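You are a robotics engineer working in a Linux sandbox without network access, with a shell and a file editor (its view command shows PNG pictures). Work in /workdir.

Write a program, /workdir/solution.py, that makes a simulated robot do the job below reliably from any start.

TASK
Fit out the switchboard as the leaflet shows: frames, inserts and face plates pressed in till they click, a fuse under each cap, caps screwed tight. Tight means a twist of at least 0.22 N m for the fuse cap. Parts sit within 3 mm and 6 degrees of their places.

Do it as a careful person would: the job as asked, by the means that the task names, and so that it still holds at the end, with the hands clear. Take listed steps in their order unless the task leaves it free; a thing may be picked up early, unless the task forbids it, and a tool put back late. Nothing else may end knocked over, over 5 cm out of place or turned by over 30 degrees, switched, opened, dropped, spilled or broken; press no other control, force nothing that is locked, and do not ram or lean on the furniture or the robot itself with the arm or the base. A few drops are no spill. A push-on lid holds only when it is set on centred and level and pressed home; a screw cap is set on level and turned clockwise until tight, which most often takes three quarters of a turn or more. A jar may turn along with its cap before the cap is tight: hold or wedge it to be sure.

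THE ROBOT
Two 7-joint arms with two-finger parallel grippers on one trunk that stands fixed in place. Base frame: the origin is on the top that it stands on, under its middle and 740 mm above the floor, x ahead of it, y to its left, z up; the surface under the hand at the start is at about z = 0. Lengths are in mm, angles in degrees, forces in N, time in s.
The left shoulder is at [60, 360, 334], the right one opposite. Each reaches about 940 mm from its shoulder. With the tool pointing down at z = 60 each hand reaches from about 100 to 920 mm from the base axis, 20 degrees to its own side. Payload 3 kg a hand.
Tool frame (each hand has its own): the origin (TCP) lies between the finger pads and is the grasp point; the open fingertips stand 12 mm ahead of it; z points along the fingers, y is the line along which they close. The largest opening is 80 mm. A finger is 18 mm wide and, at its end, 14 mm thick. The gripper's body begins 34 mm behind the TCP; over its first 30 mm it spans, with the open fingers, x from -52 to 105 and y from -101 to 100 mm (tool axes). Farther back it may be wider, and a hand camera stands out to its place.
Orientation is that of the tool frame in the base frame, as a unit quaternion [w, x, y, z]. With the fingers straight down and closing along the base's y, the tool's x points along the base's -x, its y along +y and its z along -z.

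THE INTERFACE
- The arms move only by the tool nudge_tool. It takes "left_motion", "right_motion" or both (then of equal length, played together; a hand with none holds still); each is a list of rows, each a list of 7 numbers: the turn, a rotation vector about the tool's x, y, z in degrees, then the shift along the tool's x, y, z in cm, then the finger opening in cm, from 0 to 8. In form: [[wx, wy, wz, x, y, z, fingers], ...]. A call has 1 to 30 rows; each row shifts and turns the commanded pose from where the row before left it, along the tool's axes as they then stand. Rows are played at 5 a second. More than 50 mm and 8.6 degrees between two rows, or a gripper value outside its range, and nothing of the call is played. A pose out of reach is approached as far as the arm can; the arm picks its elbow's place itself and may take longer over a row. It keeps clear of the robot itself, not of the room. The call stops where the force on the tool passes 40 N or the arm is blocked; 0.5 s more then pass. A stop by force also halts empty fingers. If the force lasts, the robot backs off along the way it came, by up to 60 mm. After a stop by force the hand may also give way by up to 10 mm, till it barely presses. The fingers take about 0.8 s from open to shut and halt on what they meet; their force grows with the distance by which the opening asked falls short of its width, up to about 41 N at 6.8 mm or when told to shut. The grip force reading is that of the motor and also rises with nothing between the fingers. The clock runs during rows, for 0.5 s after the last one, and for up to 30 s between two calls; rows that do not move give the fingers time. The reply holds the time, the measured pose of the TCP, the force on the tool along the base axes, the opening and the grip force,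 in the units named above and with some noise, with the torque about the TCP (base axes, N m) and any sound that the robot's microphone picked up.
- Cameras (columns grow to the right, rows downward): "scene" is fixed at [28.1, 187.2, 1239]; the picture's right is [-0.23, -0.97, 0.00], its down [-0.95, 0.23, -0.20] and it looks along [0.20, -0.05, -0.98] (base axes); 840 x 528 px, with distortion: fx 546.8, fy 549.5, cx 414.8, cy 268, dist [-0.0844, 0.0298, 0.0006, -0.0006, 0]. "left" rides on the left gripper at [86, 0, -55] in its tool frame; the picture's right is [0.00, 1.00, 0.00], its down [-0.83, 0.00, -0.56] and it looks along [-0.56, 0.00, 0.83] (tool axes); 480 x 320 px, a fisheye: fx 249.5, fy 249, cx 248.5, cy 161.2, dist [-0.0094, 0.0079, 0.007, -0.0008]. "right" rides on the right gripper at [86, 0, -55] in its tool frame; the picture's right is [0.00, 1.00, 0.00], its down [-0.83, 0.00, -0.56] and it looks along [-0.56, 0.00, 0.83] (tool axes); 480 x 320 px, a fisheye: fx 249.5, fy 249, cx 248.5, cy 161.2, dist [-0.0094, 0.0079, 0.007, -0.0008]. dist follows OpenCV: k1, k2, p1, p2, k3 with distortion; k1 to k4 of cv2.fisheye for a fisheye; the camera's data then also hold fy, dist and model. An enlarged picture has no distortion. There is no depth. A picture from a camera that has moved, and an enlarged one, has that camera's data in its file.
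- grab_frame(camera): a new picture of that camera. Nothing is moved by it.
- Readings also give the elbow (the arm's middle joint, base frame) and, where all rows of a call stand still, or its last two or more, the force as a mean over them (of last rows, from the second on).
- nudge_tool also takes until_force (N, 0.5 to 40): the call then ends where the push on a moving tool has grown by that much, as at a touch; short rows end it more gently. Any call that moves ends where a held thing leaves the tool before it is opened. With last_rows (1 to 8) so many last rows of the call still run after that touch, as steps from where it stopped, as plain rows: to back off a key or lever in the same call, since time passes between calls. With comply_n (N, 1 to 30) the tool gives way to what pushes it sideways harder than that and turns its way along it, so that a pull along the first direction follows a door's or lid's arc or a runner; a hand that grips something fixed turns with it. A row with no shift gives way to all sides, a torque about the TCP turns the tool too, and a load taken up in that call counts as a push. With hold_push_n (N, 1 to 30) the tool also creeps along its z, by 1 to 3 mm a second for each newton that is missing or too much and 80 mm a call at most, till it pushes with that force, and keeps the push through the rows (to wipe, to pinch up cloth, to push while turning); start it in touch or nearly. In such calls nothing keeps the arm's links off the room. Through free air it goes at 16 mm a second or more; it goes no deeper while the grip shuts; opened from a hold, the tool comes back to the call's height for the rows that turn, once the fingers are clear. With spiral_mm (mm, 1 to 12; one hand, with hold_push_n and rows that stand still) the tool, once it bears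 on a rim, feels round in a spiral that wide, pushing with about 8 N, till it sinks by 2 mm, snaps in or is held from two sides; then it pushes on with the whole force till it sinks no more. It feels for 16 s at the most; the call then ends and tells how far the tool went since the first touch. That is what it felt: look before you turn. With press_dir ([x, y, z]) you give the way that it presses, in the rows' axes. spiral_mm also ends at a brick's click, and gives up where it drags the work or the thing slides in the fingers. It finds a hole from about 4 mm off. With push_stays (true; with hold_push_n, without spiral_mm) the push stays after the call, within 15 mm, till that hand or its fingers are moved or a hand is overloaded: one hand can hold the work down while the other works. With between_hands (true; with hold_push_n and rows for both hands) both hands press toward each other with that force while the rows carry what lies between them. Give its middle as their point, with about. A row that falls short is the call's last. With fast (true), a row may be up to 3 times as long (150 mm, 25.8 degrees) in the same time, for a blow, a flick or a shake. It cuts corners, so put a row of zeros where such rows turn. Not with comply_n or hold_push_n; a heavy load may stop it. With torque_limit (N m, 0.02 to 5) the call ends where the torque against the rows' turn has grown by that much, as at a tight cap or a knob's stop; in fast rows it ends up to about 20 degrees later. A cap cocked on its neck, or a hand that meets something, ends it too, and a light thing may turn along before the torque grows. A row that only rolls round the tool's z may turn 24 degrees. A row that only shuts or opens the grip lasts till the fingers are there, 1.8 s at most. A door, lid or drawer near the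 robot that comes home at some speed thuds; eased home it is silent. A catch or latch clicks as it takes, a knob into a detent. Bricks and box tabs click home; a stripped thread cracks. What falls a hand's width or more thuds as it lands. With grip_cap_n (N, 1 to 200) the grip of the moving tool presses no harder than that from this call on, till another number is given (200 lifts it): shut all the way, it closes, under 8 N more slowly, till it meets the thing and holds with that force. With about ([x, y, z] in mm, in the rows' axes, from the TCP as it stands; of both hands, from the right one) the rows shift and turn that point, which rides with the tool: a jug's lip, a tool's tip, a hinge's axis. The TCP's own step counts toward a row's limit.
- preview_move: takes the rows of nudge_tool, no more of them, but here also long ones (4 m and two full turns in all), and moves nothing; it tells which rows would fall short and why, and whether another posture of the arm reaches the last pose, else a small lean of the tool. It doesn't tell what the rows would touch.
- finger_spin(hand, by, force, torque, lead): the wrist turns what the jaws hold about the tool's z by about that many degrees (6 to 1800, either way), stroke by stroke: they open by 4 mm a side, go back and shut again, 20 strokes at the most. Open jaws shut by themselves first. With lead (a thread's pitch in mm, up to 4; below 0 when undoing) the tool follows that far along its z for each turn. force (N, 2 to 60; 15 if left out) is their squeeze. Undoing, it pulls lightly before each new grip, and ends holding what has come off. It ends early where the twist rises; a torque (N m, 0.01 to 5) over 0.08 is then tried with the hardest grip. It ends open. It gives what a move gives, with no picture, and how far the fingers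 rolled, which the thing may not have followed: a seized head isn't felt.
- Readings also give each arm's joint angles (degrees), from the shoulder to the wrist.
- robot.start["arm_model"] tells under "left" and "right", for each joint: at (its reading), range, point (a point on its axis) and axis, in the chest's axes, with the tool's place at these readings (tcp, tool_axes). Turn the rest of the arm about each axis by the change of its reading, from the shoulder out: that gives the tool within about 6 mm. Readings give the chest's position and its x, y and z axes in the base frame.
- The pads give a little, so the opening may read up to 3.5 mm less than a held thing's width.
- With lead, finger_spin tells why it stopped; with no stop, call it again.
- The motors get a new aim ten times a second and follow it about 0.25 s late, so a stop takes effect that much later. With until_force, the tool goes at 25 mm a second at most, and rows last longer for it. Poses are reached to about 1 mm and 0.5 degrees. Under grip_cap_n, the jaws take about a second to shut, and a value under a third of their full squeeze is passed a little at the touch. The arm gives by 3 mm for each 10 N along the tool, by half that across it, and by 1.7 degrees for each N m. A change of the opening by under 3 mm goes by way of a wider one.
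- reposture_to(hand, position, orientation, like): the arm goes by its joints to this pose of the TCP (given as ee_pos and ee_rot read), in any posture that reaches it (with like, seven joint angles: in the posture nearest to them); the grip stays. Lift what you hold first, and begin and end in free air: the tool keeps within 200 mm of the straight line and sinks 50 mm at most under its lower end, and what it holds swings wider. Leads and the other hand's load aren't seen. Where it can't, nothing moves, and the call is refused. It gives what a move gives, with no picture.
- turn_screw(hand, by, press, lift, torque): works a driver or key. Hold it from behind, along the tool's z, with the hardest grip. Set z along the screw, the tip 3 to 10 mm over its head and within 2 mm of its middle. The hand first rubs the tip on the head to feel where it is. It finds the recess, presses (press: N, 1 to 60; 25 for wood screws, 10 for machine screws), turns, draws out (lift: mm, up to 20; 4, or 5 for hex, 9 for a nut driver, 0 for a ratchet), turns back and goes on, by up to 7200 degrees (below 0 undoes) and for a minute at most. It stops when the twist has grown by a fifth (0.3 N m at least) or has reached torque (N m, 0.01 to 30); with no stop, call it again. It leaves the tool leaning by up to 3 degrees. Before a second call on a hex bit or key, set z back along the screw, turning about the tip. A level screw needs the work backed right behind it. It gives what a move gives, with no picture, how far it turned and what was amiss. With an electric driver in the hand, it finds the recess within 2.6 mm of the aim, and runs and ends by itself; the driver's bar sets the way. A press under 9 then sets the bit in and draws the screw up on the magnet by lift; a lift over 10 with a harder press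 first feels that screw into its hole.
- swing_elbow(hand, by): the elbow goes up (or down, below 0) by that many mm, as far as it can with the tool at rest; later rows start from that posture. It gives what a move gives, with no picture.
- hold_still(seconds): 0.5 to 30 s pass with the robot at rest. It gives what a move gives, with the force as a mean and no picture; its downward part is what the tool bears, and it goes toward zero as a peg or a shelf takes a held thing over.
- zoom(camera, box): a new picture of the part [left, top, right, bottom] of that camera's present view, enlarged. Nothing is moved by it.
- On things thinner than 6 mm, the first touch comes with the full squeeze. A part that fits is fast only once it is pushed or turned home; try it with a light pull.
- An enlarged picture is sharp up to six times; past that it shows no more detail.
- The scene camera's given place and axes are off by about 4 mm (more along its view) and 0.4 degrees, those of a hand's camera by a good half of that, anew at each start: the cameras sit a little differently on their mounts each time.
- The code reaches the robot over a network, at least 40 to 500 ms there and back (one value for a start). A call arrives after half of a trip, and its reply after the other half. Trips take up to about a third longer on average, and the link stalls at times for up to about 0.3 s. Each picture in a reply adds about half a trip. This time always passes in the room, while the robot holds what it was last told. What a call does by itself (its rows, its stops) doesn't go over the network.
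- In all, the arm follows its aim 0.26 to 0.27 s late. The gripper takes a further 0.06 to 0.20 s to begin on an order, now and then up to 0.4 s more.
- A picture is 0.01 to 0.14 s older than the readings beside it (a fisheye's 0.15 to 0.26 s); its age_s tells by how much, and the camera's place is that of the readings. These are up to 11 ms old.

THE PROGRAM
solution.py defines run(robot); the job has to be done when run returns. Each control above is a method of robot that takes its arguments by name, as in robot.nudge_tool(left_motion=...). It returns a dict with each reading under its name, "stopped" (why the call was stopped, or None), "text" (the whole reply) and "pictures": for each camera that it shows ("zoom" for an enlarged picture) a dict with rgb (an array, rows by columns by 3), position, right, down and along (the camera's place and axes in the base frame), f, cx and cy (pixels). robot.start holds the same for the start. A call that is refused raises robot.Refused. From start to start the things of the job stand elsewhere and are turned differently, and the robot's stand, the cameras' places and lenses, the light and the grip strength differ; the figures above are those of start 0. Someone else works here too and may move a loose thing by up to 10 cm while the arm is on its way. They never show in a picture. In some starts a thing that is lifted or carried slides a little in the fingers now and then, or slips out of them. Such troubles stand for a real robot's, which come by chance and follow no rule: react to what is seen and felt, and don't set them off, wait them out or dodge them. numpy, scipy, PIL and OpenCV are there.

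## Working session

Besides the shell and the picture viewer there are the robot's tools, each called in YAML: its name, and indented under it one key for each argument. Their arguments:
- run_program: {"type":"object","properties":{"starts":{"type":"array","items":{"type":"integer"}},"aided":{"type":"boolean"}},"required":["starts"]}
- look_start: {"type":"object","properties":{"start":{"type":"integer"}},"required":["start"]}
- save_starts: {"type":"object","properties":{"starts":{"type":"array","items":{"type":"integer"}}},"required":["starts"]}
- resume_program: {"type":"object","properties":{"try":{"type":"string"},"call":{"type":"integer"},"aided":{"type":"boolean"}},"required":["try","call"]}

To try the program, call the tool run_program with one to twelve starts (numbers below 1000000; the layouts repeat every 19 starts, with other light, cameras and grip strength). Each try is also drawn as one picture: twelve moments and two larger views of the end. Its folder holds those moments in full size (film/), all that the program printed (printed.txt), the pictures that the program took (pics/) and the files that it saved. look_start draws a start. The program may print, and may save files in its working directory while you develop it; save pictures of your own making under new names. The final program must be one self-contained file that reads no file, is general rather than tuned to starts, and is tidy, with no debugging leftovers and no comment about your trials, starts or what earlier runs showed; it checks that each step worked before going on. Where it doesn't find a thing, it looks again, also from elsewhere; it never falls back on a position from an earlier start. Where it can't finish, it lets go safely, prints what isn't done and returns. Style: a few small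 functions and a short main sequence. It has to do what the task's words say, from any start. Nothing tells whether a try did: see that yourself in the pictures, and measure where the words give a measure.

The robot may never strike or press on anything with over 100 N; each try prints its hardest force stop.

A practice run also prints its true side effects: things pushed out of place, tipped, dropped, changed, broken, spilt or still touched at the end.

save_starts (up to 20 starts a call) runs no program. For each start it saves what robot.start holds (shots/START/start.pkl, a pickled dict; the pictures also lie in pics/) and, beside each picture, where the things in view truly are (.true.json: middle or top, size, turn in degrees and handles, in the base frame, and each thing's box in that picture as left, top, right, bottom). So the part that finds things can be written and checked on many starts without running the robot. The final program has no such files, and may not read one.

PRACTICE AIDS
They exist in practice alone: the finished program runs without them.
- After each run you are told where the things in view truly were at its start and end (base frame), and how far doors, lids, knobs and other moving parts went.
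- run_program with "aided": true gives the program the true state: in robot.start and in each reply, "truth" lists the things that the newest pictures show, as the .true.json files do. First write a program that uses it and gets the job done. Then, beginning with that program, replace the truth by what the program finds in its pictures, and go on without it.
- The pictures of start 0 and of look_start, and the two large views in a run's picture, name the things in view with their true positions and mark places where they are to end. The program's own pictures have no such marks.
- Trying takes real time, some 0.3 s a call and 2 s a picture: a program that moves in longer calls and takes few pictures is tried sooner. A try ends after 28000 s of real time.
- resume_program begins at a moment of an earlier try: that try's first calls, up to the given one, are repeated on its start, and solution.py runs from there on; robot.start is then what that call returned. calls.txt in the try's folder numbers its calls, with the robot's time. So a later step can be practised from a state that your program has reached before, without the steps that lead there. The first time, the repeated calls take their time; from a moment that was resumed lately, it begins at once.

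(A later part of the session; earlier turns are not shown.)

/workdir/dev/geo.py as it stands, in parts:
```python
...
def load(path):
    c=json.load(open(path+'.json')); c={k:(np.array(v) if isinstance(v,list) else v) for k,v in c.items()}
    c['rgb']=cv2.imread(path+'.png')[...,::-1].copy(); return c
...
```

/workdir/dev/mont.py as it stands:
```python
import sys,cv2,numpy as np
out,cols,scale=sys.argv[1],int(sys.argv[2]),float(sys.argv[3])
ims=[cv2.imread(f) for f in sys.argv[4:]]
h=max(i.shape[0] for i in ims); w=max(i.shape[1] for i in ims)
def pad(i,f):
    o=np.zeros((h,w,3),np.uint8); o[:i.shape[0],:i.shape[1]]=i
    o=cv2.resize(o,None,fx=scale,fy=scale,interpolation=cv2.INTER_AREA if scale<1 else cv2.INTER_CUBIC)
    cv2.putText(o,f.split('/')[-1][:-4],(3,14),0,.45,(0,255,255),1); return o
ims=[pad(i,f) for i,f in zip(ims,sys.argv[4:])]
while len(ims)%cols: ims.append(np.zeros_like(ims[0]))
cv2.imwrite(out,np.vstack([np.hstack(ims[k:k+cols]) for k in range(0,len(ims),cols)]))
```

run_program:
  starts: [2]

```text
start 2: the program ran to its end; ended at 53 s after 44 calls; force stops 0; side effects: none; picture: runs/006_start2/film.png
truly, at the start (base frame, mm): cartridge fuse middle [399.0, -197.0, 18.0], turned -97.0 degrees; cartridge fuse middle [292.0, -184.0, 18.0], turned 59.0 degrees; socket insert middle [341.0, -291.0, 13.0], turned 100.0 degrees; socket insert middle [188.0, -189.0, 13.0], turned 86.0 degrees; socket insert middle [445.0, -290.0, 13.0], turned 45.0 degrees; face plate middle [481.0, 151.0, 5.0], turned 10.0 degrees; grey mounting frame middle [437.0, 334.0, 7.0], turned -92.0 degrees; switch insert middle [423.0, -431.0, 13.0], turned 175.0 degrees; pilot lamp middle [210.0, 46.0, 13.0], turned 33.0 degrees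; switch insert middle [481.0, -384.0, 13.0], turned -172.0 degrees; face plate middle [486.0, 463.0, 5.0], turned -118.0 degrees; green mounting frame middle [131.0, 70.0, 7.0], turned -173.0 degrees; blank insert middle [501.0, 15.0, 13.0], turned -135.0 degrees; bell push middle [212.0, -21.0, 13.0], turned 107.0 degrees; blank insert middle [124.0, -167.0, 13.0], turned 98.0 degrees; face plate middle [410.0, 606.0, 5.0], turned -81.0 degrees
truly, at the end (base frame, mm): cartridge fuse middle [399.0, -197.0, 18.0], turned -97.0 degrees; cartridge fuse middle [292.0, -184.0, 18.0], turned 59.0 degrees; black mounting frame middle [152.0, 462.0, 7.0], turned 20.0 degrees; socket insert middle [341.0, -291.0, 13.0], turned 100.0 degrees; socket insert middle [188.0, -189.0, 13.0], turned 86.0 degrees; socket insert middle [445.0, -290.0, 13.0], turned 45.0 degrees; face plate middle [481.0, 151.0, 5.0], turned 10.0 degrees; grey mounting frame middle [437.0, 334.0, 7.0], turned -92.0 degrees; switch insert middle [423.0, -431.0, 13.0], turned 175.0 degrees; pilot lamp middle [210.0, 46.0, 13.0], turned 33.0 degrees; switch insert middle [481.0, -384.0, 13.0], turned -172.0 degrees; face plate middle [486.0, 463.0, 5.0], turned -118.0 degrees; green mounting frame middle [131.0, 70.0, 7.0], turned -173.0 degrees; blank insert middle [501.0, 15.0, 13.0], turned -135.0 degrees; bell push middle [212.0, -21.0, 13.0], turned 107.0 degrees; blank insert middle [124.0, -167.0, 13.0], turned 98.0 degrees
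[-0.06 -0.11  0.1 ] q [ 39.6  -1.7  10.  149.1  -3.2  36.1 -27.8] dq [ 3.  0. -3.  0. -0. -0.  0.] t 11.2 
right jump [357.3  80.6 219. ] err [-0.6  0.2  0.2] [0.02 0.19 0.15] q [ 43.7   8.   15.5 125.9 -17.2  51.8 -59.7] dq [-4.  0.  4. -0. -1.  0.  0.] t 12.8 
right jump [352.9 -34.2 162. ] err [-0.3 -0.3 -0.3] [ 0.24 -0.06  0.16] q [ 36.6  -0.8  12.1 148.8  -7.1  32.7 -75.3] dq [-13.  -0.  13.   0.   0.  -0.  -0.] t 14.4 
right jump [336.6 125.  219. ] err [-0.3  0.  -0.1] [-0.19 -0.1   0.03] q [ -17.1   30.2   76.9  129.1  -34.5   39.2 -198.1] dq [-0.  1.  0. -0. -1.  1.  1.] t 18.2 
right jump [337.8  -1.8 162. ] err [ 0.  -0.5 -0.3] [ 0.22 -0.09 -0.01] q [ -39.4   31.7   86.   145.   -47.2   39.9 -195.9] dq [-0.  1.  0. -0. -2.  1.  1.] t 19.7 
right jump [ 400. -250.  250.] err [ 0.5 -0.1 -0.3] [0.   0.11 0.  ] q [ 13.4 -27.1   4.7 159.1   2.9  48.   15.7] dq [-1.  0.  1. -0.  0. -0. -0.] t 25.6 
right jump [ 453.3 -290.   101.9] err [0.2 0.3 0.3] [ 0.01 -0.15  0.11] q [  9.2   6.1   0.6 150.4   2.8  32.4   7.3] dq [ 4. -0. -4.  0.  1. -0. -1.] t 27.4 
right jump [ 445.  -281.7  101.9] err [ 0.   0.2 -0.2] [0.02 0.01 0.16] q [  7.8   4.    3.8 155.3 -22.8  24.3 -57.5] dq [-7.  0.  6. -0. -1.  0.  1.] t 29.8 
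right jump [ 380.5 -197.    95.1] err [ 0.2 -0.2 -0.5] [-0.   -0.12  0.  ] q [ 18.9   2.1  -0.9 164.7 -50.5   4.4  68.2] dq [ 5.  0. -5. -0. -0. -0.  0.] t 33.7 
right jump [450.  -46.  105.4] err [-0.3 -0.  -0.2] [0.07 0.16 0.  ] q [ 30.3  15.6   7.9 137.7  -2.8  26.4 -49.6] dq [-2.  0.  2. -0. -1.  0.  0.] t 37.3 
right jump [ 470.  -138.9  122.9] err [-0.1  0.2  0.1] [ 0.39 -0.19 -0.13] q [ 33.2  12.2  -1.  136.4 -22.9  43.9 -39.2] dq [ 2. -0. -2.  0.  1. -1. -0.] t 38.8 
right jump [ 400. -300.  300.] err [-0.4 -0.8  0.3] [ 0.23 -0.11  0.  ] q [  8.1 -34.9   1.7 156.8   1.4  57.9   8.7] dq [-0. -0. -0.  0.  0. -0. -0.] t 41.0 
left jump [315.6 140.  219. ] err [0.1 0.6 0.1] [-0.04 -0.05 -0.34] q [ 33.4 -21.8   4.4 158.   11.   53.8  29.8] dq [ 0. -0. -0.  0. -0. -0. -0.] t 43.1 
left jump [336.6 165.  219. ] err [ 0.  -0.1 -0.1] [0.21 0.01 0.12] q [ 30.1 -21.9   8.8 158.2  -6.1  52.8 -37.8] dq [ 0.  0. -0. -0. -0.  0.  0.] t 45.6 
left jump [357.3 159.4 219. ] err [ 0.3 -0.1  0.1] [ 0.15  0.16 -0.4 ] q [ 28.6 -23.1   9.9 161.3 -12.5  41.7 -83.3] dq [ 0.  0. -0. -0. -0.  0. -0.] t 47.6 
left jump [336.6 115.  219. ] err [ 0.1  0.2 -0.3] [ 0.04 -0.06  0.22] q [ 34.9 -23.    4.7 162.7  21.2  35.9 102.7] dq [-3. -0.  3. -0.  2.  0. -1.] t 52.9
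```

```bash
cd /workdir; head -9 runs/006_start2/printed.txt | tail -7; F=($(ls runs/006_start2/pics/*zoom.png)); echo ${#F[@]} ${F[@]##*/}; python3 dev/mont.py pics/a.png 4 .75 ${F[@]:0:7} ${F[@]:14:5}
```

```text
[200, -40, 300, 60] -40 is not a number from 0 to 320
[200, 0, 300, 100] 3.69 times; it has an f, cx and cy of its own {'position': array([ 314.3, -200.1,  305.1]), 'right': array([7.e-04, 1.e+00, 2.e-04]), 'down': array([ 8.274e-01, -8.000e-04,  5.616e-01]), 'along': array([ 5.616e-01, -2.000e-04, -8.274e-01]), 'f': 921.3, 'cx': 232.9, 'cy': 710.9, 'age_s': 0.177, 'rgb': (480, 480, 3)}
[380, 100, 480, 200] 2.44 times; it has an f, cx and cy of its own {'position': array([ 314.4, -200.1,  305.1]), 'right': array([7.e-04, 1.e+00, 2.e-04]), 'down': array([ 8.276e-01, -8.000e-04,  5.614e-01]), 'along': array([ 5.614e-01, -3.000e-04, -8.276e-01]), 'f': 608.7, 'cx': -355.4, 'cy': 281.4, 'age_s': 0.173, 'rgb': (480, 480, 3)}
[200, 210, 300, 310] 3.88 times; it has an f, cx and cy of its own {'position': array([ 314.4, -200.1,  305.2]), 'right': array([7.e-04, 1.e+00, 2.e-04]), 'down': array([ 8.277e-01, -7.000e-04,  5.612e-01]), 'along': array([ 5.612e-01, -3.000e-04, -8.277e-01]), 'f': 968.7, 'cx': 232.7, 'cy': -192.8, 'age_s': 0.17, 'rgb': (480, 480, 3)}
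[230, 240, 270, 280] 7.18 times; it has an f, cx and cy of its own {'position': array([ 314.4, -200.1,  305.2]), 'right': array([7.e-04, 1.e+00, 1.e-04]), 'down': array([ 8.278e-01, -7.000e-04,  5.612e-01]), 'along': array([ 5.612e-01, -3.000e-04, -8.278e-01]), 'f': 1790.6, 'cx': 228.1, 'cy': -518.9, 'age_s': 0.157, 'rgb': (480, 480, 3)}
[0, 0, 480, 320] 0.45 times; it has an f, cx and cy of its own {'position': array([ 314.5, -200.1,  305.2]), 'right': array([7.e-04, 1.e+00, 1.e-04]), 'down': array([ 8.278e-01, -7.000e-04,  5.611e-01]), 'along': array([ 5.611e-01, -3.000e-04, -8.278e-01]), 'f': 111.9, 'cx': 239.8, 'cy': 239.8, 'age_s': 0.177, 'rgb': (480, 480, 3)}
right jump [315.6 100.  219. ] err [-0.2  0.1 -0.5] [-0.11 -0.17  0.01] q [ 38.7   8.4  19.9 125.4   9.   53.4  52.8] dq [-4.  0.  4.  0. -1. -0.  1.] t 5.5 
22 003_zoom.png 004_zoom.png 005_zoom.png 006_zoom.png 007_zoom.png 010_zoom.png 012_zoom.png 014_zoom.png 017_zoom.png 019_zoom.png 021_zoom.png 024_zoom.png 026_zoom.png 030_zoom.png 032_zoom.png 035_zoom.png 037_zoom.png 040_zoom.png 043_zoom.png 046_zoom.png 048_zoom.png 051_zoom.png
```

View /workdir/pics/a.png

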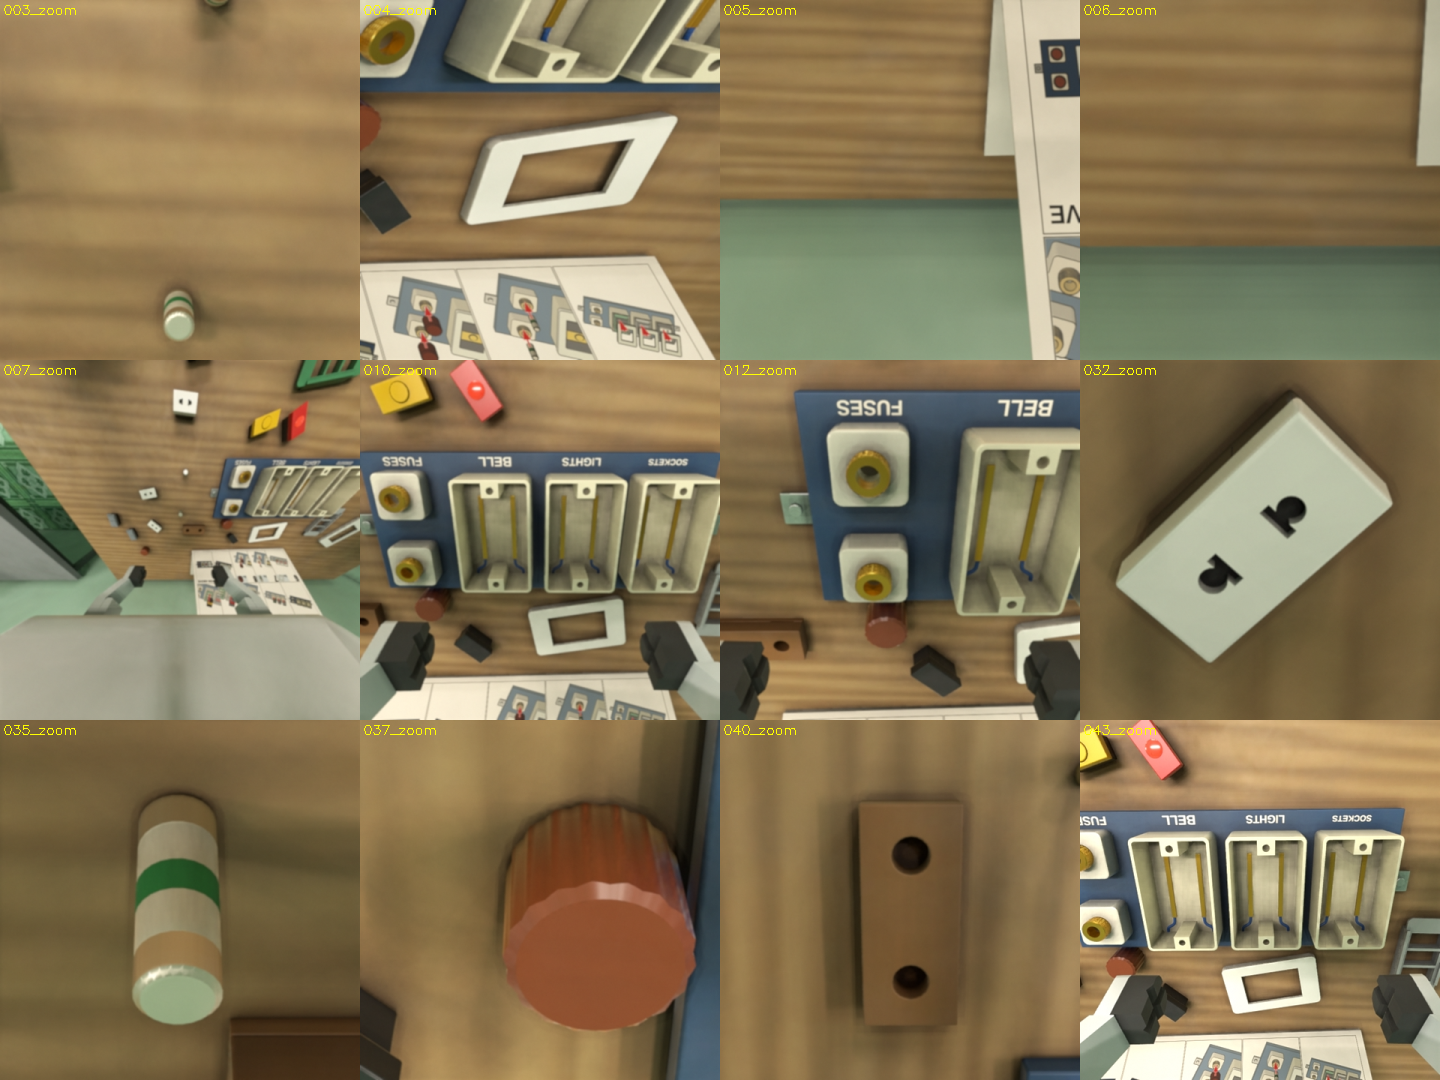

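```bash
cd /workdir; cat > dev/fit.py <<'E'
import numpy as np, cv2, json
from scipy.optimize import least_squares
from scipy.spatial.transform import Rotation as Ro
np.set_printoptions(precision=2,suppress=True,linewidth=170)
def unit(v): return v / np.linalg.norm(v, axis=-1, keepdims=True)
def dot(a, b): return (a * b).sum(-1)
def move(x=0,y=0,z=0,rx=0,ry=0,rz=0):
    T=np.eye(4); T[:3,:3]=Ro.from_rotvec([rx,ry,rz],degrees=True).as_matrix(); T[:3,3]=x,y,z; return T
def apply(T,P): return P@T[:3,:3].T+T[:3,3]
class Pic:
    def __init__(s,c):
        if isinstance(c,str):
            d=json.load(open(c+'.json')); d['rgb']=cv2.imread(c+'.png')[...,::-1].copy(); c=d
        s.T=np.eye(4); s.T[:3,:3]=Ro.from_matrix(np.stack([c['right'],c['down'],c['along']],1)).as_matrix(); s.T[:3,3]=c['position']
        s.f=c['f']; s.c=np.array([c['cx'],c['cy']])-.5; s.rgb=c['rgb']
        s.soft=cv2.GaussianBlur(np.sqrt(s.rgb.astype(np.float32))*16,(0,0),.8)
    def project(s,P,fix=np.eye(4)):
        d=apply(np.linalg.inv(s.T@fix),P); return d[...,:2]/d[...,2:]*s.f+s.c
    def at(s,uv):
        uv=uv.astype(np.float32); return cv2.remap(s.soft,uv[...,0],uv[...,1],cv2.INTER_LINEAR,borderMode=cv2.BORDER_REPLICATE)
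def outline(lx,ly,r,z,x=0,y=0,hole=False,n=(12,8,0),low=False):
    "rows: point, normal out of the material, flag"
    rows=[]
    for s in (1,-1):
        for t in np.linspace(-1,1,n[0]+2)[1:-1]: rows.append([t*(lx/2-r),s*ly/2,0,s])
        for t in np.linspace(-1,1,n[1]+2)[1:-1]: rows.append([s*lx/2,t*(ly/2-r),s,0])
    for a in (np.arange(4*n[2])+.5)*np.pi/2/max(n[2],1):
        c,s=np.cos(a),np.sin(a); rows.append([np.sign(c)*(lx/2-r)+r*c,np.sign(s)*(ly/2-r)+r*s,c,s])
    a=np.array(rows); o=np.zeros(len(a)); k=-1 if hole else 1
    return np.stack([a[:,0]+x,a[:,1]+y,o+z,k*a[:,2],k*a[:,3],o,o+low],1)
def circle(d,z,x=0,y=0,**k): return outline(d,d,d/2,z,x,y,n=(0,0,5),**k)
def match(pic,M,T,reach,fix=np.eye(4)):
    P=apply(T,M[:,:3]); N=M[:,3:6]@T[:3,:3].T; Tn=np.cross(T[:3,2],N); eye=(pic.T@fix)[:3,3]
    uv=pic.project(P,fix); t=unit(pic.project(P+Tn*.1,fix)-uv); n=np.stack([t[:,1],-t[:,0]],1)
    scale=pic.f/np.linalg.norm(P-eye,axis=1).mean()
    R=max(2.,reach*scale); s=np.arange(-np.ceil(R)-1,np.ceil(R)+1.1,.5)
    prof=sum(pic.at(uv[:,None]+s[None,:,None]*n[:,None]+k*t[:,None]) for k in (-2,0,2))/3
    g=np.linalg.norm(prof[:,2:]-prof[:,:-2],axis=2); s=s[1:-1]
    peak=(g[:,1:-1]>=g[:,2:])&(g[:,1:-1]>=g[:,:-2])
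    k=(np.sqrt(g[:,1:-1])*peak*np.exp(-(s[1:-1]/R)**2)).argmax(1)+1; i=np.arange(len(k))
    a,b,c=g[i,k-1],g[i,k],g[i,k+1]
    off=s[k]+.25*((a-c)/np.minimum(a-2*b+c,-1e-6)).clip(-1,1)
    ok=peak[i,k-1]&(uv>4).all(1)&(uv<np.array(pic.rgb.shape[1::-1])-5).all(1)&((M[:,6]==0)|(dot(unit(eye-P),N)>.1))
    return uv+off[:,None]*n,n,ok*np.minimum(1,b/12),scale
def draw(pic,M,T,fix=np.eye(4),k=2,w=None):
    im=cv2.resize(pic.rgb[...,::-1],None,fx=k,fy=k,interpolation=cv2.INTER_CUBIC)
    for i,(u,v) in enumerate(pic.project(apply(T,M[:,:3]),fix)):
        if abs(u)<5000 and abs(v)<5000 and (w is None or w[i]>0): cv2.circle(im,(int(((u+.5)*k-.5)*8),int(((v+.5)*k-.5)*8)),9,(255,0,255),-1,cv2.LINE_AA,3)
    return im
E
cat > dev/ba_board.py <<'E'
from fit import *
D='/workdir/runs/006_start2/pics/'
pics=[(Pic(D+f'{n:03d}_zoom'),0) for n in (10,12,14,17,19,21,24,26)]+[(Pic(D+f'{n:03d}_zoom'),1) for n in (43,46,48,51)]
pics+=[(Pic(f'/workdir/runs/005_start2/pics/{n:03d}_zoom'),0) for n in (5,7,9,12,16)]
g0=dict(bl=116,bw=72,il=110,iw=66,zr=53,pitch=86,hs=96,hd=6,zh=53,nx=38,ny=-178,zn=46,nd=24,nh=13,pl=156,pw=352,py=-45,zp=12.5)
names=list(g0)
def model(g):
    g=dict(zip(names,g)); M=[]
    for y in (g['pitch'],0,-g['pitch']):
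        M+=[outline(g['bl'],g['bw'],8,g['zr'],0,y,n=(12,8,0))]
        o=outline(g['il'],g['iw'],6,g['zr'],0,y,n=(12,0,0)); M+=[o]
        M+=[circle(g['hd'],g['zh'],s*g['hs']/2,y) for s in (1,-1)]
    for s in (1,-1): M+=[circle(g['nd'],g['zn'],s*g['nx'],g['ny']),circle(g['nh'],g['zn'],s*g['nx'],g['ny'])]
    M+=[outline(g['pl'],g['pw'],0,g['zp'],0,g['py'],n=(12,30,0))]
    return np.vstack(M)
x=np.r_[341.3,140.3,0,np.zeros(12),list(g0.values())]
for reach in (2.5,2,1.5,1,.7,.7):
    M=model(x[15:]); T=move(x[0],x[1],0,0,0,x[2])
    ms=[match(p,M,T,reach,move(*x[3+6*h:9+6*h])) for p,h in pics]
    def res(x):
        M=model(x[15:]); P=apply(move(x[0],x[1],0,0,0,x[2]),M[:,:3])
        return np.concatenate([dot(p.project(P,move(*x[3+6*h:9+6*h]))-uv,n)*w/sc/.15 for (p,h),(uv,n,w,sc) in zip(pics,ms)]+[x[3:15]/np.tile([2,2,2,.25,.25,.25],2)])
    r=least_squares(res,x,loss='cauchy',max_nfev=8); x=r.x
    print(x[:3],x[3:9],x[9:15],np.median(np.abs(r.fun[r.fun!=0]))*.15)
print({k:round(float(v),2) for k,v in zip(names,x[15:])})
np.save('/workdir/dev/cal2.npy',x)
M=model(x[15:]); T=move(x[0],x[1],0,0,0,x[2])
cv2.imwrite('/workdir/pics/a.png',np.hstack([draw(pics[i][0],M,T,move(*x[3:9])) for i in (3,12)]))
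E
cd dev; time python3 ba_board.py
```

```text
[341.57 140.94  -0.25] [ 0.8  -0.6   1.22 -0.11 -0.1   0.16] [ 1.81 -1.73 -0.99 -0.17 -0.3   0.05] 0.5508294019032854
[341.54 140.97  -0.3 ] [ 0.92 -0.8   1.33 -0.15 -0.11  0.2 ] [ 2.42 -1.85 -1.29 -0.16 -0.4   0.08] 0.4330013169517876
[341.44 140.96  -0.32] [ 0.57 -1.01  1.31 -0.17 -0.03  0.22] [ 2.93 -1.46 -1.54 -0.07 -0.46  0.07] 0.3757656273362588
[341.35 141.02  -0.33] [ 0.7  -1.19  1.39 -0.18 -0.04  0.23] [ 3.5  -1.07 -1.55 -0.   -0.53  0.12] 0.38764042752269207
[341.24 141.13  -0.34] [ 0.76 -1.38  1.48 -0.2  -0.03  0.23] [ 4.1  -1.1  -1.44 -0.01 -0.63  0.17] 0.4647928801399074
[341.19 141.21  -0.34] [ 0.9  -1.45  1.46 -0.21 -0.05  0.25] [ 4.27 -1.21 -1.35 -0.04 -0.65  0.2 ] 0.562929894734052
{'bl': 116.69, 'bw': 72.4, 'il': -27320.11, 'iw': 65.35, 'zr': 52.46, 'pitch': 86.49, 'hs': 96.55, 'hd': 5.99, 'zh': 52.32, 'nx': 38.13, 'ny': -178.88, 'zn': 46.53, 'nd': 23.11, 'nh': 12.65, 'pl': 155.46, 'pw': 354.9, 'py': -45.2, 'zp': 12.72}
real	0m10.531s
user	0m13.994s
sys	0m1.342s
```

View /workdir/pics/a.png

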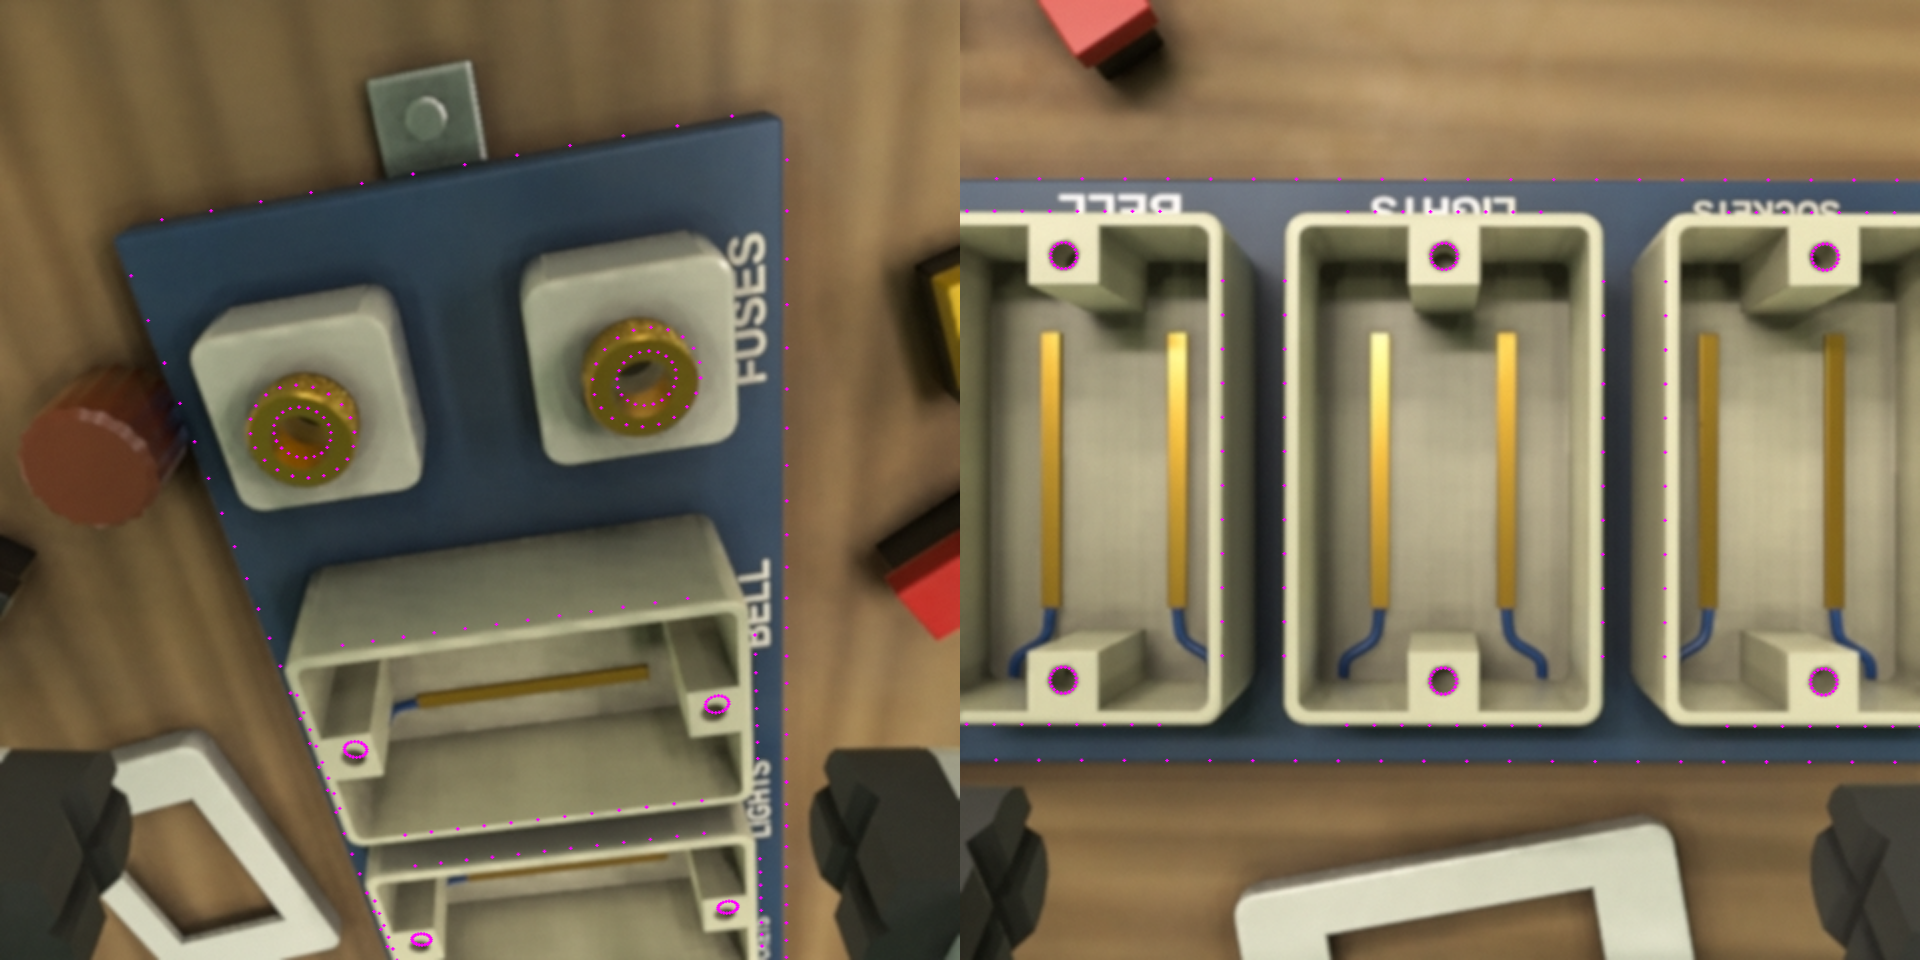

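```bash
cd /workdir/dev; cat >> fit.py <<'E'
def gauss_newton(res,x,steps=4,prior=None):
    x=np.array(x,float); x0=np.zeros_like(x) if prior is None else prior[0]; iw=np.full(len(x),1e-3) if prior is None else 1/prior[1]
    for _ in range(steps):
        r=res(x); J=np.stack([(res(x+d)-r)/1e-3 for d in np.eye(len(x))*1e-3],1); w=1/(1+r**2)
        x=x-np.linalg.solve(J.T@(J*w[:,None])+np.diag(iw**2),J.T@(w*r)+iw**2*(x-x0))
    return x,r
E
cat > ba_board2.py <<'E'
from fit import *
D='/workdir/runs/006_start2/pics/'
pics=[(Pic(D+f'{n:03d}_zoom'),0) for n in (10,12,14,17,19,21,24,26)]+[(Pic(D+f'{n:03d}_zoom'),1) for n in (43,46,48,51)]
pics+=[(Pic(f'/workdir/runs/005_start2/pics/{n:03d}_zoom'),0) for n in (5,7,9,12,16)]
g0=dict(bl=116,bw=72,iw=66,zr=52,pitch=86,hd=6,nx=38,ny=-178,zn=46,nd=23,nh=13,pl=155,pw=352,py=-45,zp=12)
names=list(g0)
def model(g):
    g=dict(zip(names,g)); M=[]
    for y in (g['pitch'],0,-g['pitch']):
        M+=[outline(g['bl'],g['bw'],8,g['zr'],0,y,n=(12,8,0))]
        o=outline(110,g['iw'],6,g['zr'],0,y,n=(12,0,0)); M+=[o]
        M+=[circle(g['hd'],52,s*48,y) for s in (1,-1)]
    for s in (1,-1): M+=[circle(g['nd'],g['zn'],s*g['nx'],g['ny']),circle(g['nh'],g['zn'],s*g['nx'],g['ny'])]
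    M+=[outline(g['pl'],g['pw'],0,g['zp'],0,g['py'],n=(12,30,0))]
    return np.vstack(M)
G=np.array(list(g0.values()),float); T=move(341.3,140.8,0,0,0,-.25)
M=model(G); P=apply(T,M[:,:3]); fixes=[]
for p,h in pics:
    best=(0,None)
    for dx in np.arange(-4,4.1,1):
        for dy in np.arange(-4,4.1,1):
            s=match(p,M,T,.5,move(dx,dy))[2].sum()
            if s>best[0]: best=(s,[dx,dy,0,0,0,0])
    fixes.append(np.array(best[1],float))
for reach in (1.5,1,1,.7,.7):
    M=model(G); P=apply(T,M[:,:3]); ms=[]
    for i,(p,h) in enumerate(pics):
        uv,n,w,sc=match(p,M,T,reach,move(*fixes[i])); ms.append((uv,n,w,sc))
        fixes[i],r=gauss_newton(lambda x:dot(p.project(P,move(*x))-uv,n)*w/sc/.15,fixes[i],prior=(np.zeros(6),np.array([3,3,3,.4,.4,.4])))
        if reach==.7 and len(ms): ms[-1]+=(np.median(np.abs(r[r!=0]))*.15,)
    def res(g):
        P=apply(T,model(g)[:,:3]); return np.concatenate([dot(p.project(P,move(*f))-m[0],m[1])*m[2]/m[3]/.15 for (p,h),m,f in zip(pics,ms,fixes)])
    G,_=gauss_newton(res,G,prior=(G,np.ones(len(G))))
for (p,h),f,m in zip(pics,fixes,ms):
    c=p.T[:3,3]+p.T[:3,2]*220; Tw=p.T@move(*f)@np.linalg.inv(p.T)
    print(h,f,round(m[4],3),'shift at target',apply(Tw,c)-c,'yaw',round(np.degrees(np.arctan2(p.T[1,1],p.T[0,1]))))
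print({k:round(float(v),2) for k,v in zip(names,G)})
E
python3 ba_board2.py
```

```text
0 [ 0.78 -0.38  2.63  0.01 -0.14  0.07] 0.182 shift at target [ 0.61  0.26 -2.59] yaw 0
0 [ 0.18 -1.06  2.62 -0.1   0.23  0.28] 0.151 shift at target [ 0.73  1.07 -2.59] yaw 0
0 [-0.53 -3.04  1.6  -0.07  0.09  0.29] 0.174 shift at target [-0.17 -1.96 -2.52] yaw 80
0 [-0.21 -2.61  1.6   0.05  0.31  0.18] 0.175 shift at target [-1.25 -1.42 -2.78] yaw 80
0 [ 0.86 -2.87  1.69  0.03  0.32  0.05] 0.267 shift at target [-0.23 -2.96 -2.68] yaw 130
0 [ 1.11 -3.44  1.94 -0.21  0.24  0.25] 0.17 shift at target [-0.72 -2.28 -2.99] yaw 130
0 [ 1.7  -0.63  3.07 -0.16  0.22  0.42] 0.196 shift at target [ 2.71 -0.68 -2.84] yaw -80
0 [ 0.64 -0.4   2.61  0.21  0.2   0.22] 0.122 shift at target [ 1.44 -0.   -2.86] yaw -80
1 [-5.19  2.16  2.53 -0.03 -0.12  0.5 ] 0.148 shift at target [ 3.04 -5.67 -1.48] yaw 0
1 [-2.4   3.36  2.68 -0.04 -0.14  0.56] 0.133 shift at target [-2.17 -4.7  -1.17] yaw -80
1 [-0.88  2.46  2.46  0.02 -0.17  0.56] 0.144 shift at target [-3.19 -1.42 -1.37] yaw -130
1 [-4.05 -1.2   1.06 -0.1  -0.22  0.3 ] 0.108 shift at target [ 4.76 -1.21 -1.29] yaw 80
0 [ 0.02 -0.39  2.98  0.04  0.07  0.16] 0.129 shift at target [-0.54  0.29 -2.98] yaw 0
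0 [-1.87 -0.79  2.35 -0.14  0.76  0.39] 0.202 shift at target [-0.23  1.03 -2.33] yaw 0
0 [-0.06 -2.02  2.1  -0.23  0.09  0.25] 0.141 shift at target [ 0.69  0.29 -2.28] yaw 0
0 [ 0.06 -7.52  1.84 -1.34  0.08  0.2 ] 0.131 shift at target [-0.41  0.33 -2.93] yaw 0
0 [ 1.75 -2.62 -0.15  0.08 -0.04  0.08] 0.22 shift at target [-1.6  -1.8  -2.31] yaw 90
{'bl': 116.0, 'bw': 72.1, 'iw': 65.61, 'zr': 51.98, 'pitch': 86.07, 'hd': 5.67, 'nx': 38.05, 'ny': -178.13, 'zn': 46.03, 'nd': 22.9, 'nh': 12.54, 'pl': 155.23, 'pw': 351.59, 'py': -45.66, 'zp': 12.27}
```

```bash
cd /workdir/dev; cat >> ba_board2.py <<'E'
M=model(G)
def res(x):
    P=apply(move(x[0],x[1],x[2],0,0,x[3]),M[:,:3]*x[16])
    return np.concatenate([dot(p.project(P,move(*x[4+6*h:10+6*h]))-m[0],m[1])*m[2]/m[3]/.3 for (p,h),m in zip(pics,ms)])
x0=np.r_[341,142,0,-.25,np.zeros(12),1]
x,r=gauss_newton(res,x0,20,prior=(x0,np.r_[9,9,9,9,np.tile([2,2,2,.2,.2,.2],2),.01]))
print(x[:4],x[4:10],x[10:16],x[16]*100)
Tb=move(x[0],x[1],x[2],0,0,x[3]); P=apply(Tb,M[:,:3]*x[16])
for (p,h),m in zip(pics,ms):
    F=move(*x[4+6*h:10+6*h])
    d,r=gauss_newton(lambda d:dot(p.project(P+d,F)-m[0],m[1])*m[2]/m[3]/.15,np.zeros(3))
    print(h,d,round(np.median(np.abs(r[r!=0]))*.15,3))
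np.save('cal2.npy',x)
E
python3 ba_board2.py | tail -18
```

```text
[340.32 142.81   1.07  -0.17] [ 1.83 -0.99 -0.    0.01  0.05  0.05] [-3.12  1.64 -0.45 -0.06 -0.13  0.44] 100.51429274272834
0 [-0.12  0.14 -0.15] 0.18
0 [-0.25 -0.15 -0.34] 0.176
0 [-0.75  0.   -0.41] 0.236
0 [0.03 0.15 0.11] 0.198
0 [ 0.03 -0.17 -0.16] 0.295
0 [ 0.06 -0.21  0.07] 0.207
0 [-0.17 -0.21 -0.04] 0.275
0 [ 1.04 -0.12  0.49] 0.171
1 [-0.03  0.04  0.12] 0.141
1 [-0.03  0.02 -0.18] 0.135
1 [0.07 0.13 0.09] 0.149
1 [ 0.07  0.61 -0.14] 0.156
0 [ 0.45 -0.27  0.53] 0.135
0 [-0.03  0.03  0.15] 0.252
0 [ 0.07  0.54 -0.48] 0.211
0 [ 0.08 -0.33  0.53] 0.102
0 [ 0.28  0.5  -0.1 ] 0.244
```

```bash
cd /workdir/dev; cat > ba_parts.py <<'E'
from fit import *
cal=np.load('cal2.npy'); FR,FL=move(*cal[4:10]),move(*cal[10:16])
def ba(pics,model,g0,T,fixed=(),reaches=(1.5,1,1,.7,.5,.5),span=2.5):
    names=list(g0); G=np.array(list(g0.values()),float); mk=lambda G:model(dict(zip(names,G)))
    M=mk(G); fixes=[]
    for p,F in pics:
        c=[(match(p,M,T,.5,F@move(dx,dy))[2].sum(),dx,dy) for dx in np.arange(-span,span+.1,.5) for dy in np.arange(-span,span+.1,.5)]
        fixes.append(np.array([*max(c)[1:],0,0,0,0]))
    for reach in reaches:
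        M=mk(G); P=apply(T,M[:,:3]); ms=[]
        for i,(p,F) in enumerate(pics):
            m=match(p,M,T,reach,F@move(*fixes[i])); ms.append(m)
        k=len(G)
        def res(x):
            P=apply(T@move(rz=x[-1]),mk(x[:k])[:,:3]); return np.concatenate([dot(p.project(P,F@move(*x[k+6*i:k+6*i+6]))-m[0],m[1])*m[2]/m[3]/.1 for i,((p,F),m) in enumerate(zip(pics,ms))])
        x0=np.r_[G,np.zeros(6*len(pics)),0]
        x,r=gauss_newton(res,np.r_[G,np.concatenate(fixes),0],prior=(x0,np.r_[[.001 if n in fixed else 1 for n in names],np.tile([1,1,1,.1,.1,.1],len(pics)),1]))
        G=x[:k]; fixes=list(x[k:-1].reshape(-1,6)); T=T@move(rz=x[-1])
    print({k:round(float(v),2) for k,v in zip(names,G)},np.median(np.abs(r[r!=0]))*.1); print(np.array(fixes)[:,:3].ravel())
    return [draw(p,mk(G),T,F@move(*f),k=1,w=m[2]) for (p,F),f,m in zip(pics,fixes,ms)]
Z=lambda r,n:Pic(f'/workdir/runs/{r:03d}_start2/pics/{n:03d}_zoom')
if __name__=='__main__':
    def frame(g):
        M=[outline(g['L'],g['W'],6,g['zf'],n=(0,10,2)),outline(g['L'],g['W'],6,g['zb'],n=(6,10,0),low=True),outline(g['bl'],g['bw'],0,0,n=(10,0,0),low=True)]
        M+=[outline(g['sl'],g['sw'],0,g['zf'],x=s*g['p'],hole=True,n=(4,8,0)) for s in (-1,0,1)]
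        M+=[outline(g['rl'],g['rw'],0,g['zr'],y=s*g['ry'],n=(14,2,0)) for s in (-1,1)]
        return np.vstack(M)
    a=ba([(Z(4,n),FL) for n in (13,15,21)],frame,dict(L=108,W=56,zf=11,zb=8,bl=74,bw=46,sl=20.4,sw=40.4,p=24,rl=76,rw=3.5,ry=26.2,zr=14),move(437,334,0,0,0,-2),fixed=('L','zr'))
    def plate(g):
        return np.vstack([outline(g['L'],g['W'],7,g['z'],n=(14,10,2)),outline(g['L2'],g['W2'],7,0,n=(14,10,0),low=True),outline(g['wl'],g['ww'],0,g['z'],hole=True),outline(g['wl'],g['ww'],0,g['zw'],hole=True,low=True)])
    b=ba([(Z(4,n),FL) for n in (24,27)],plate,dict(L=119,W=73,L2=120,W2=74,z=9,wl=72,ww=46,zw=5),move(486,463,0,0,0,-28),fixed=('L2','z'))
    def ins(g):
        return np.vstack([outline(g['L'],g['W'],0,g['z']),outline(g['L'],g['W'],0,g['zc'],low=True),outline(g['bl'],g['bw'],0,0,low=True)])
    c=ba([(Z(4,n),FR) for n in (30,33,38)],ins,dict(L=45,W=23,z=25,zc=16,bl=40,bw=20),move(341,-291,0,0,0,100),fixed=('L','z'))
    cv2.imwrite('/workdir/pics/a.png',np.vstack([np.hstack(a+b[:1]),np.hstack(b[1:]+c)]))
E
python3 ba_parts.py
```

```text
{'L': 108.0, 'W': 55.77, 'zf': 11.1, 'zb': 8.38, 'bl': 74.0, 'bw': 44.34, 'sl': 20.66, 'sw': 40.69, 'p': 24.48, 'rl': 77.99, 'rw': 3.92, 'ry': 26.08, 'zr': 14.0} 0.028875110606316118
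[-1.06 -1.44  1.29 -0.79 -1.09  1.53 -0.65  0.52  2.72]
{'L': 119.47, 'W': 74.63, 'L2': 120.0, 'W2': 74.0, 'z': 9.0, 'wl': 72.47, 'ww': 46.37, 'zw': 6.45} 0.05114331896901412
[-0.69 -0.83 -0.06 -0.54 -0.65  0.32]
{'L': 45.0, 'W': 23.3, 'z': 25.0, 'zc': 16.48, 'bl': 40.06, 'bw': 18.21} 0.03549758386156756
[-0.45 -0.15  2.16 -0.58 -0.84  1.35 -0.26 -0.6   0.79]
```

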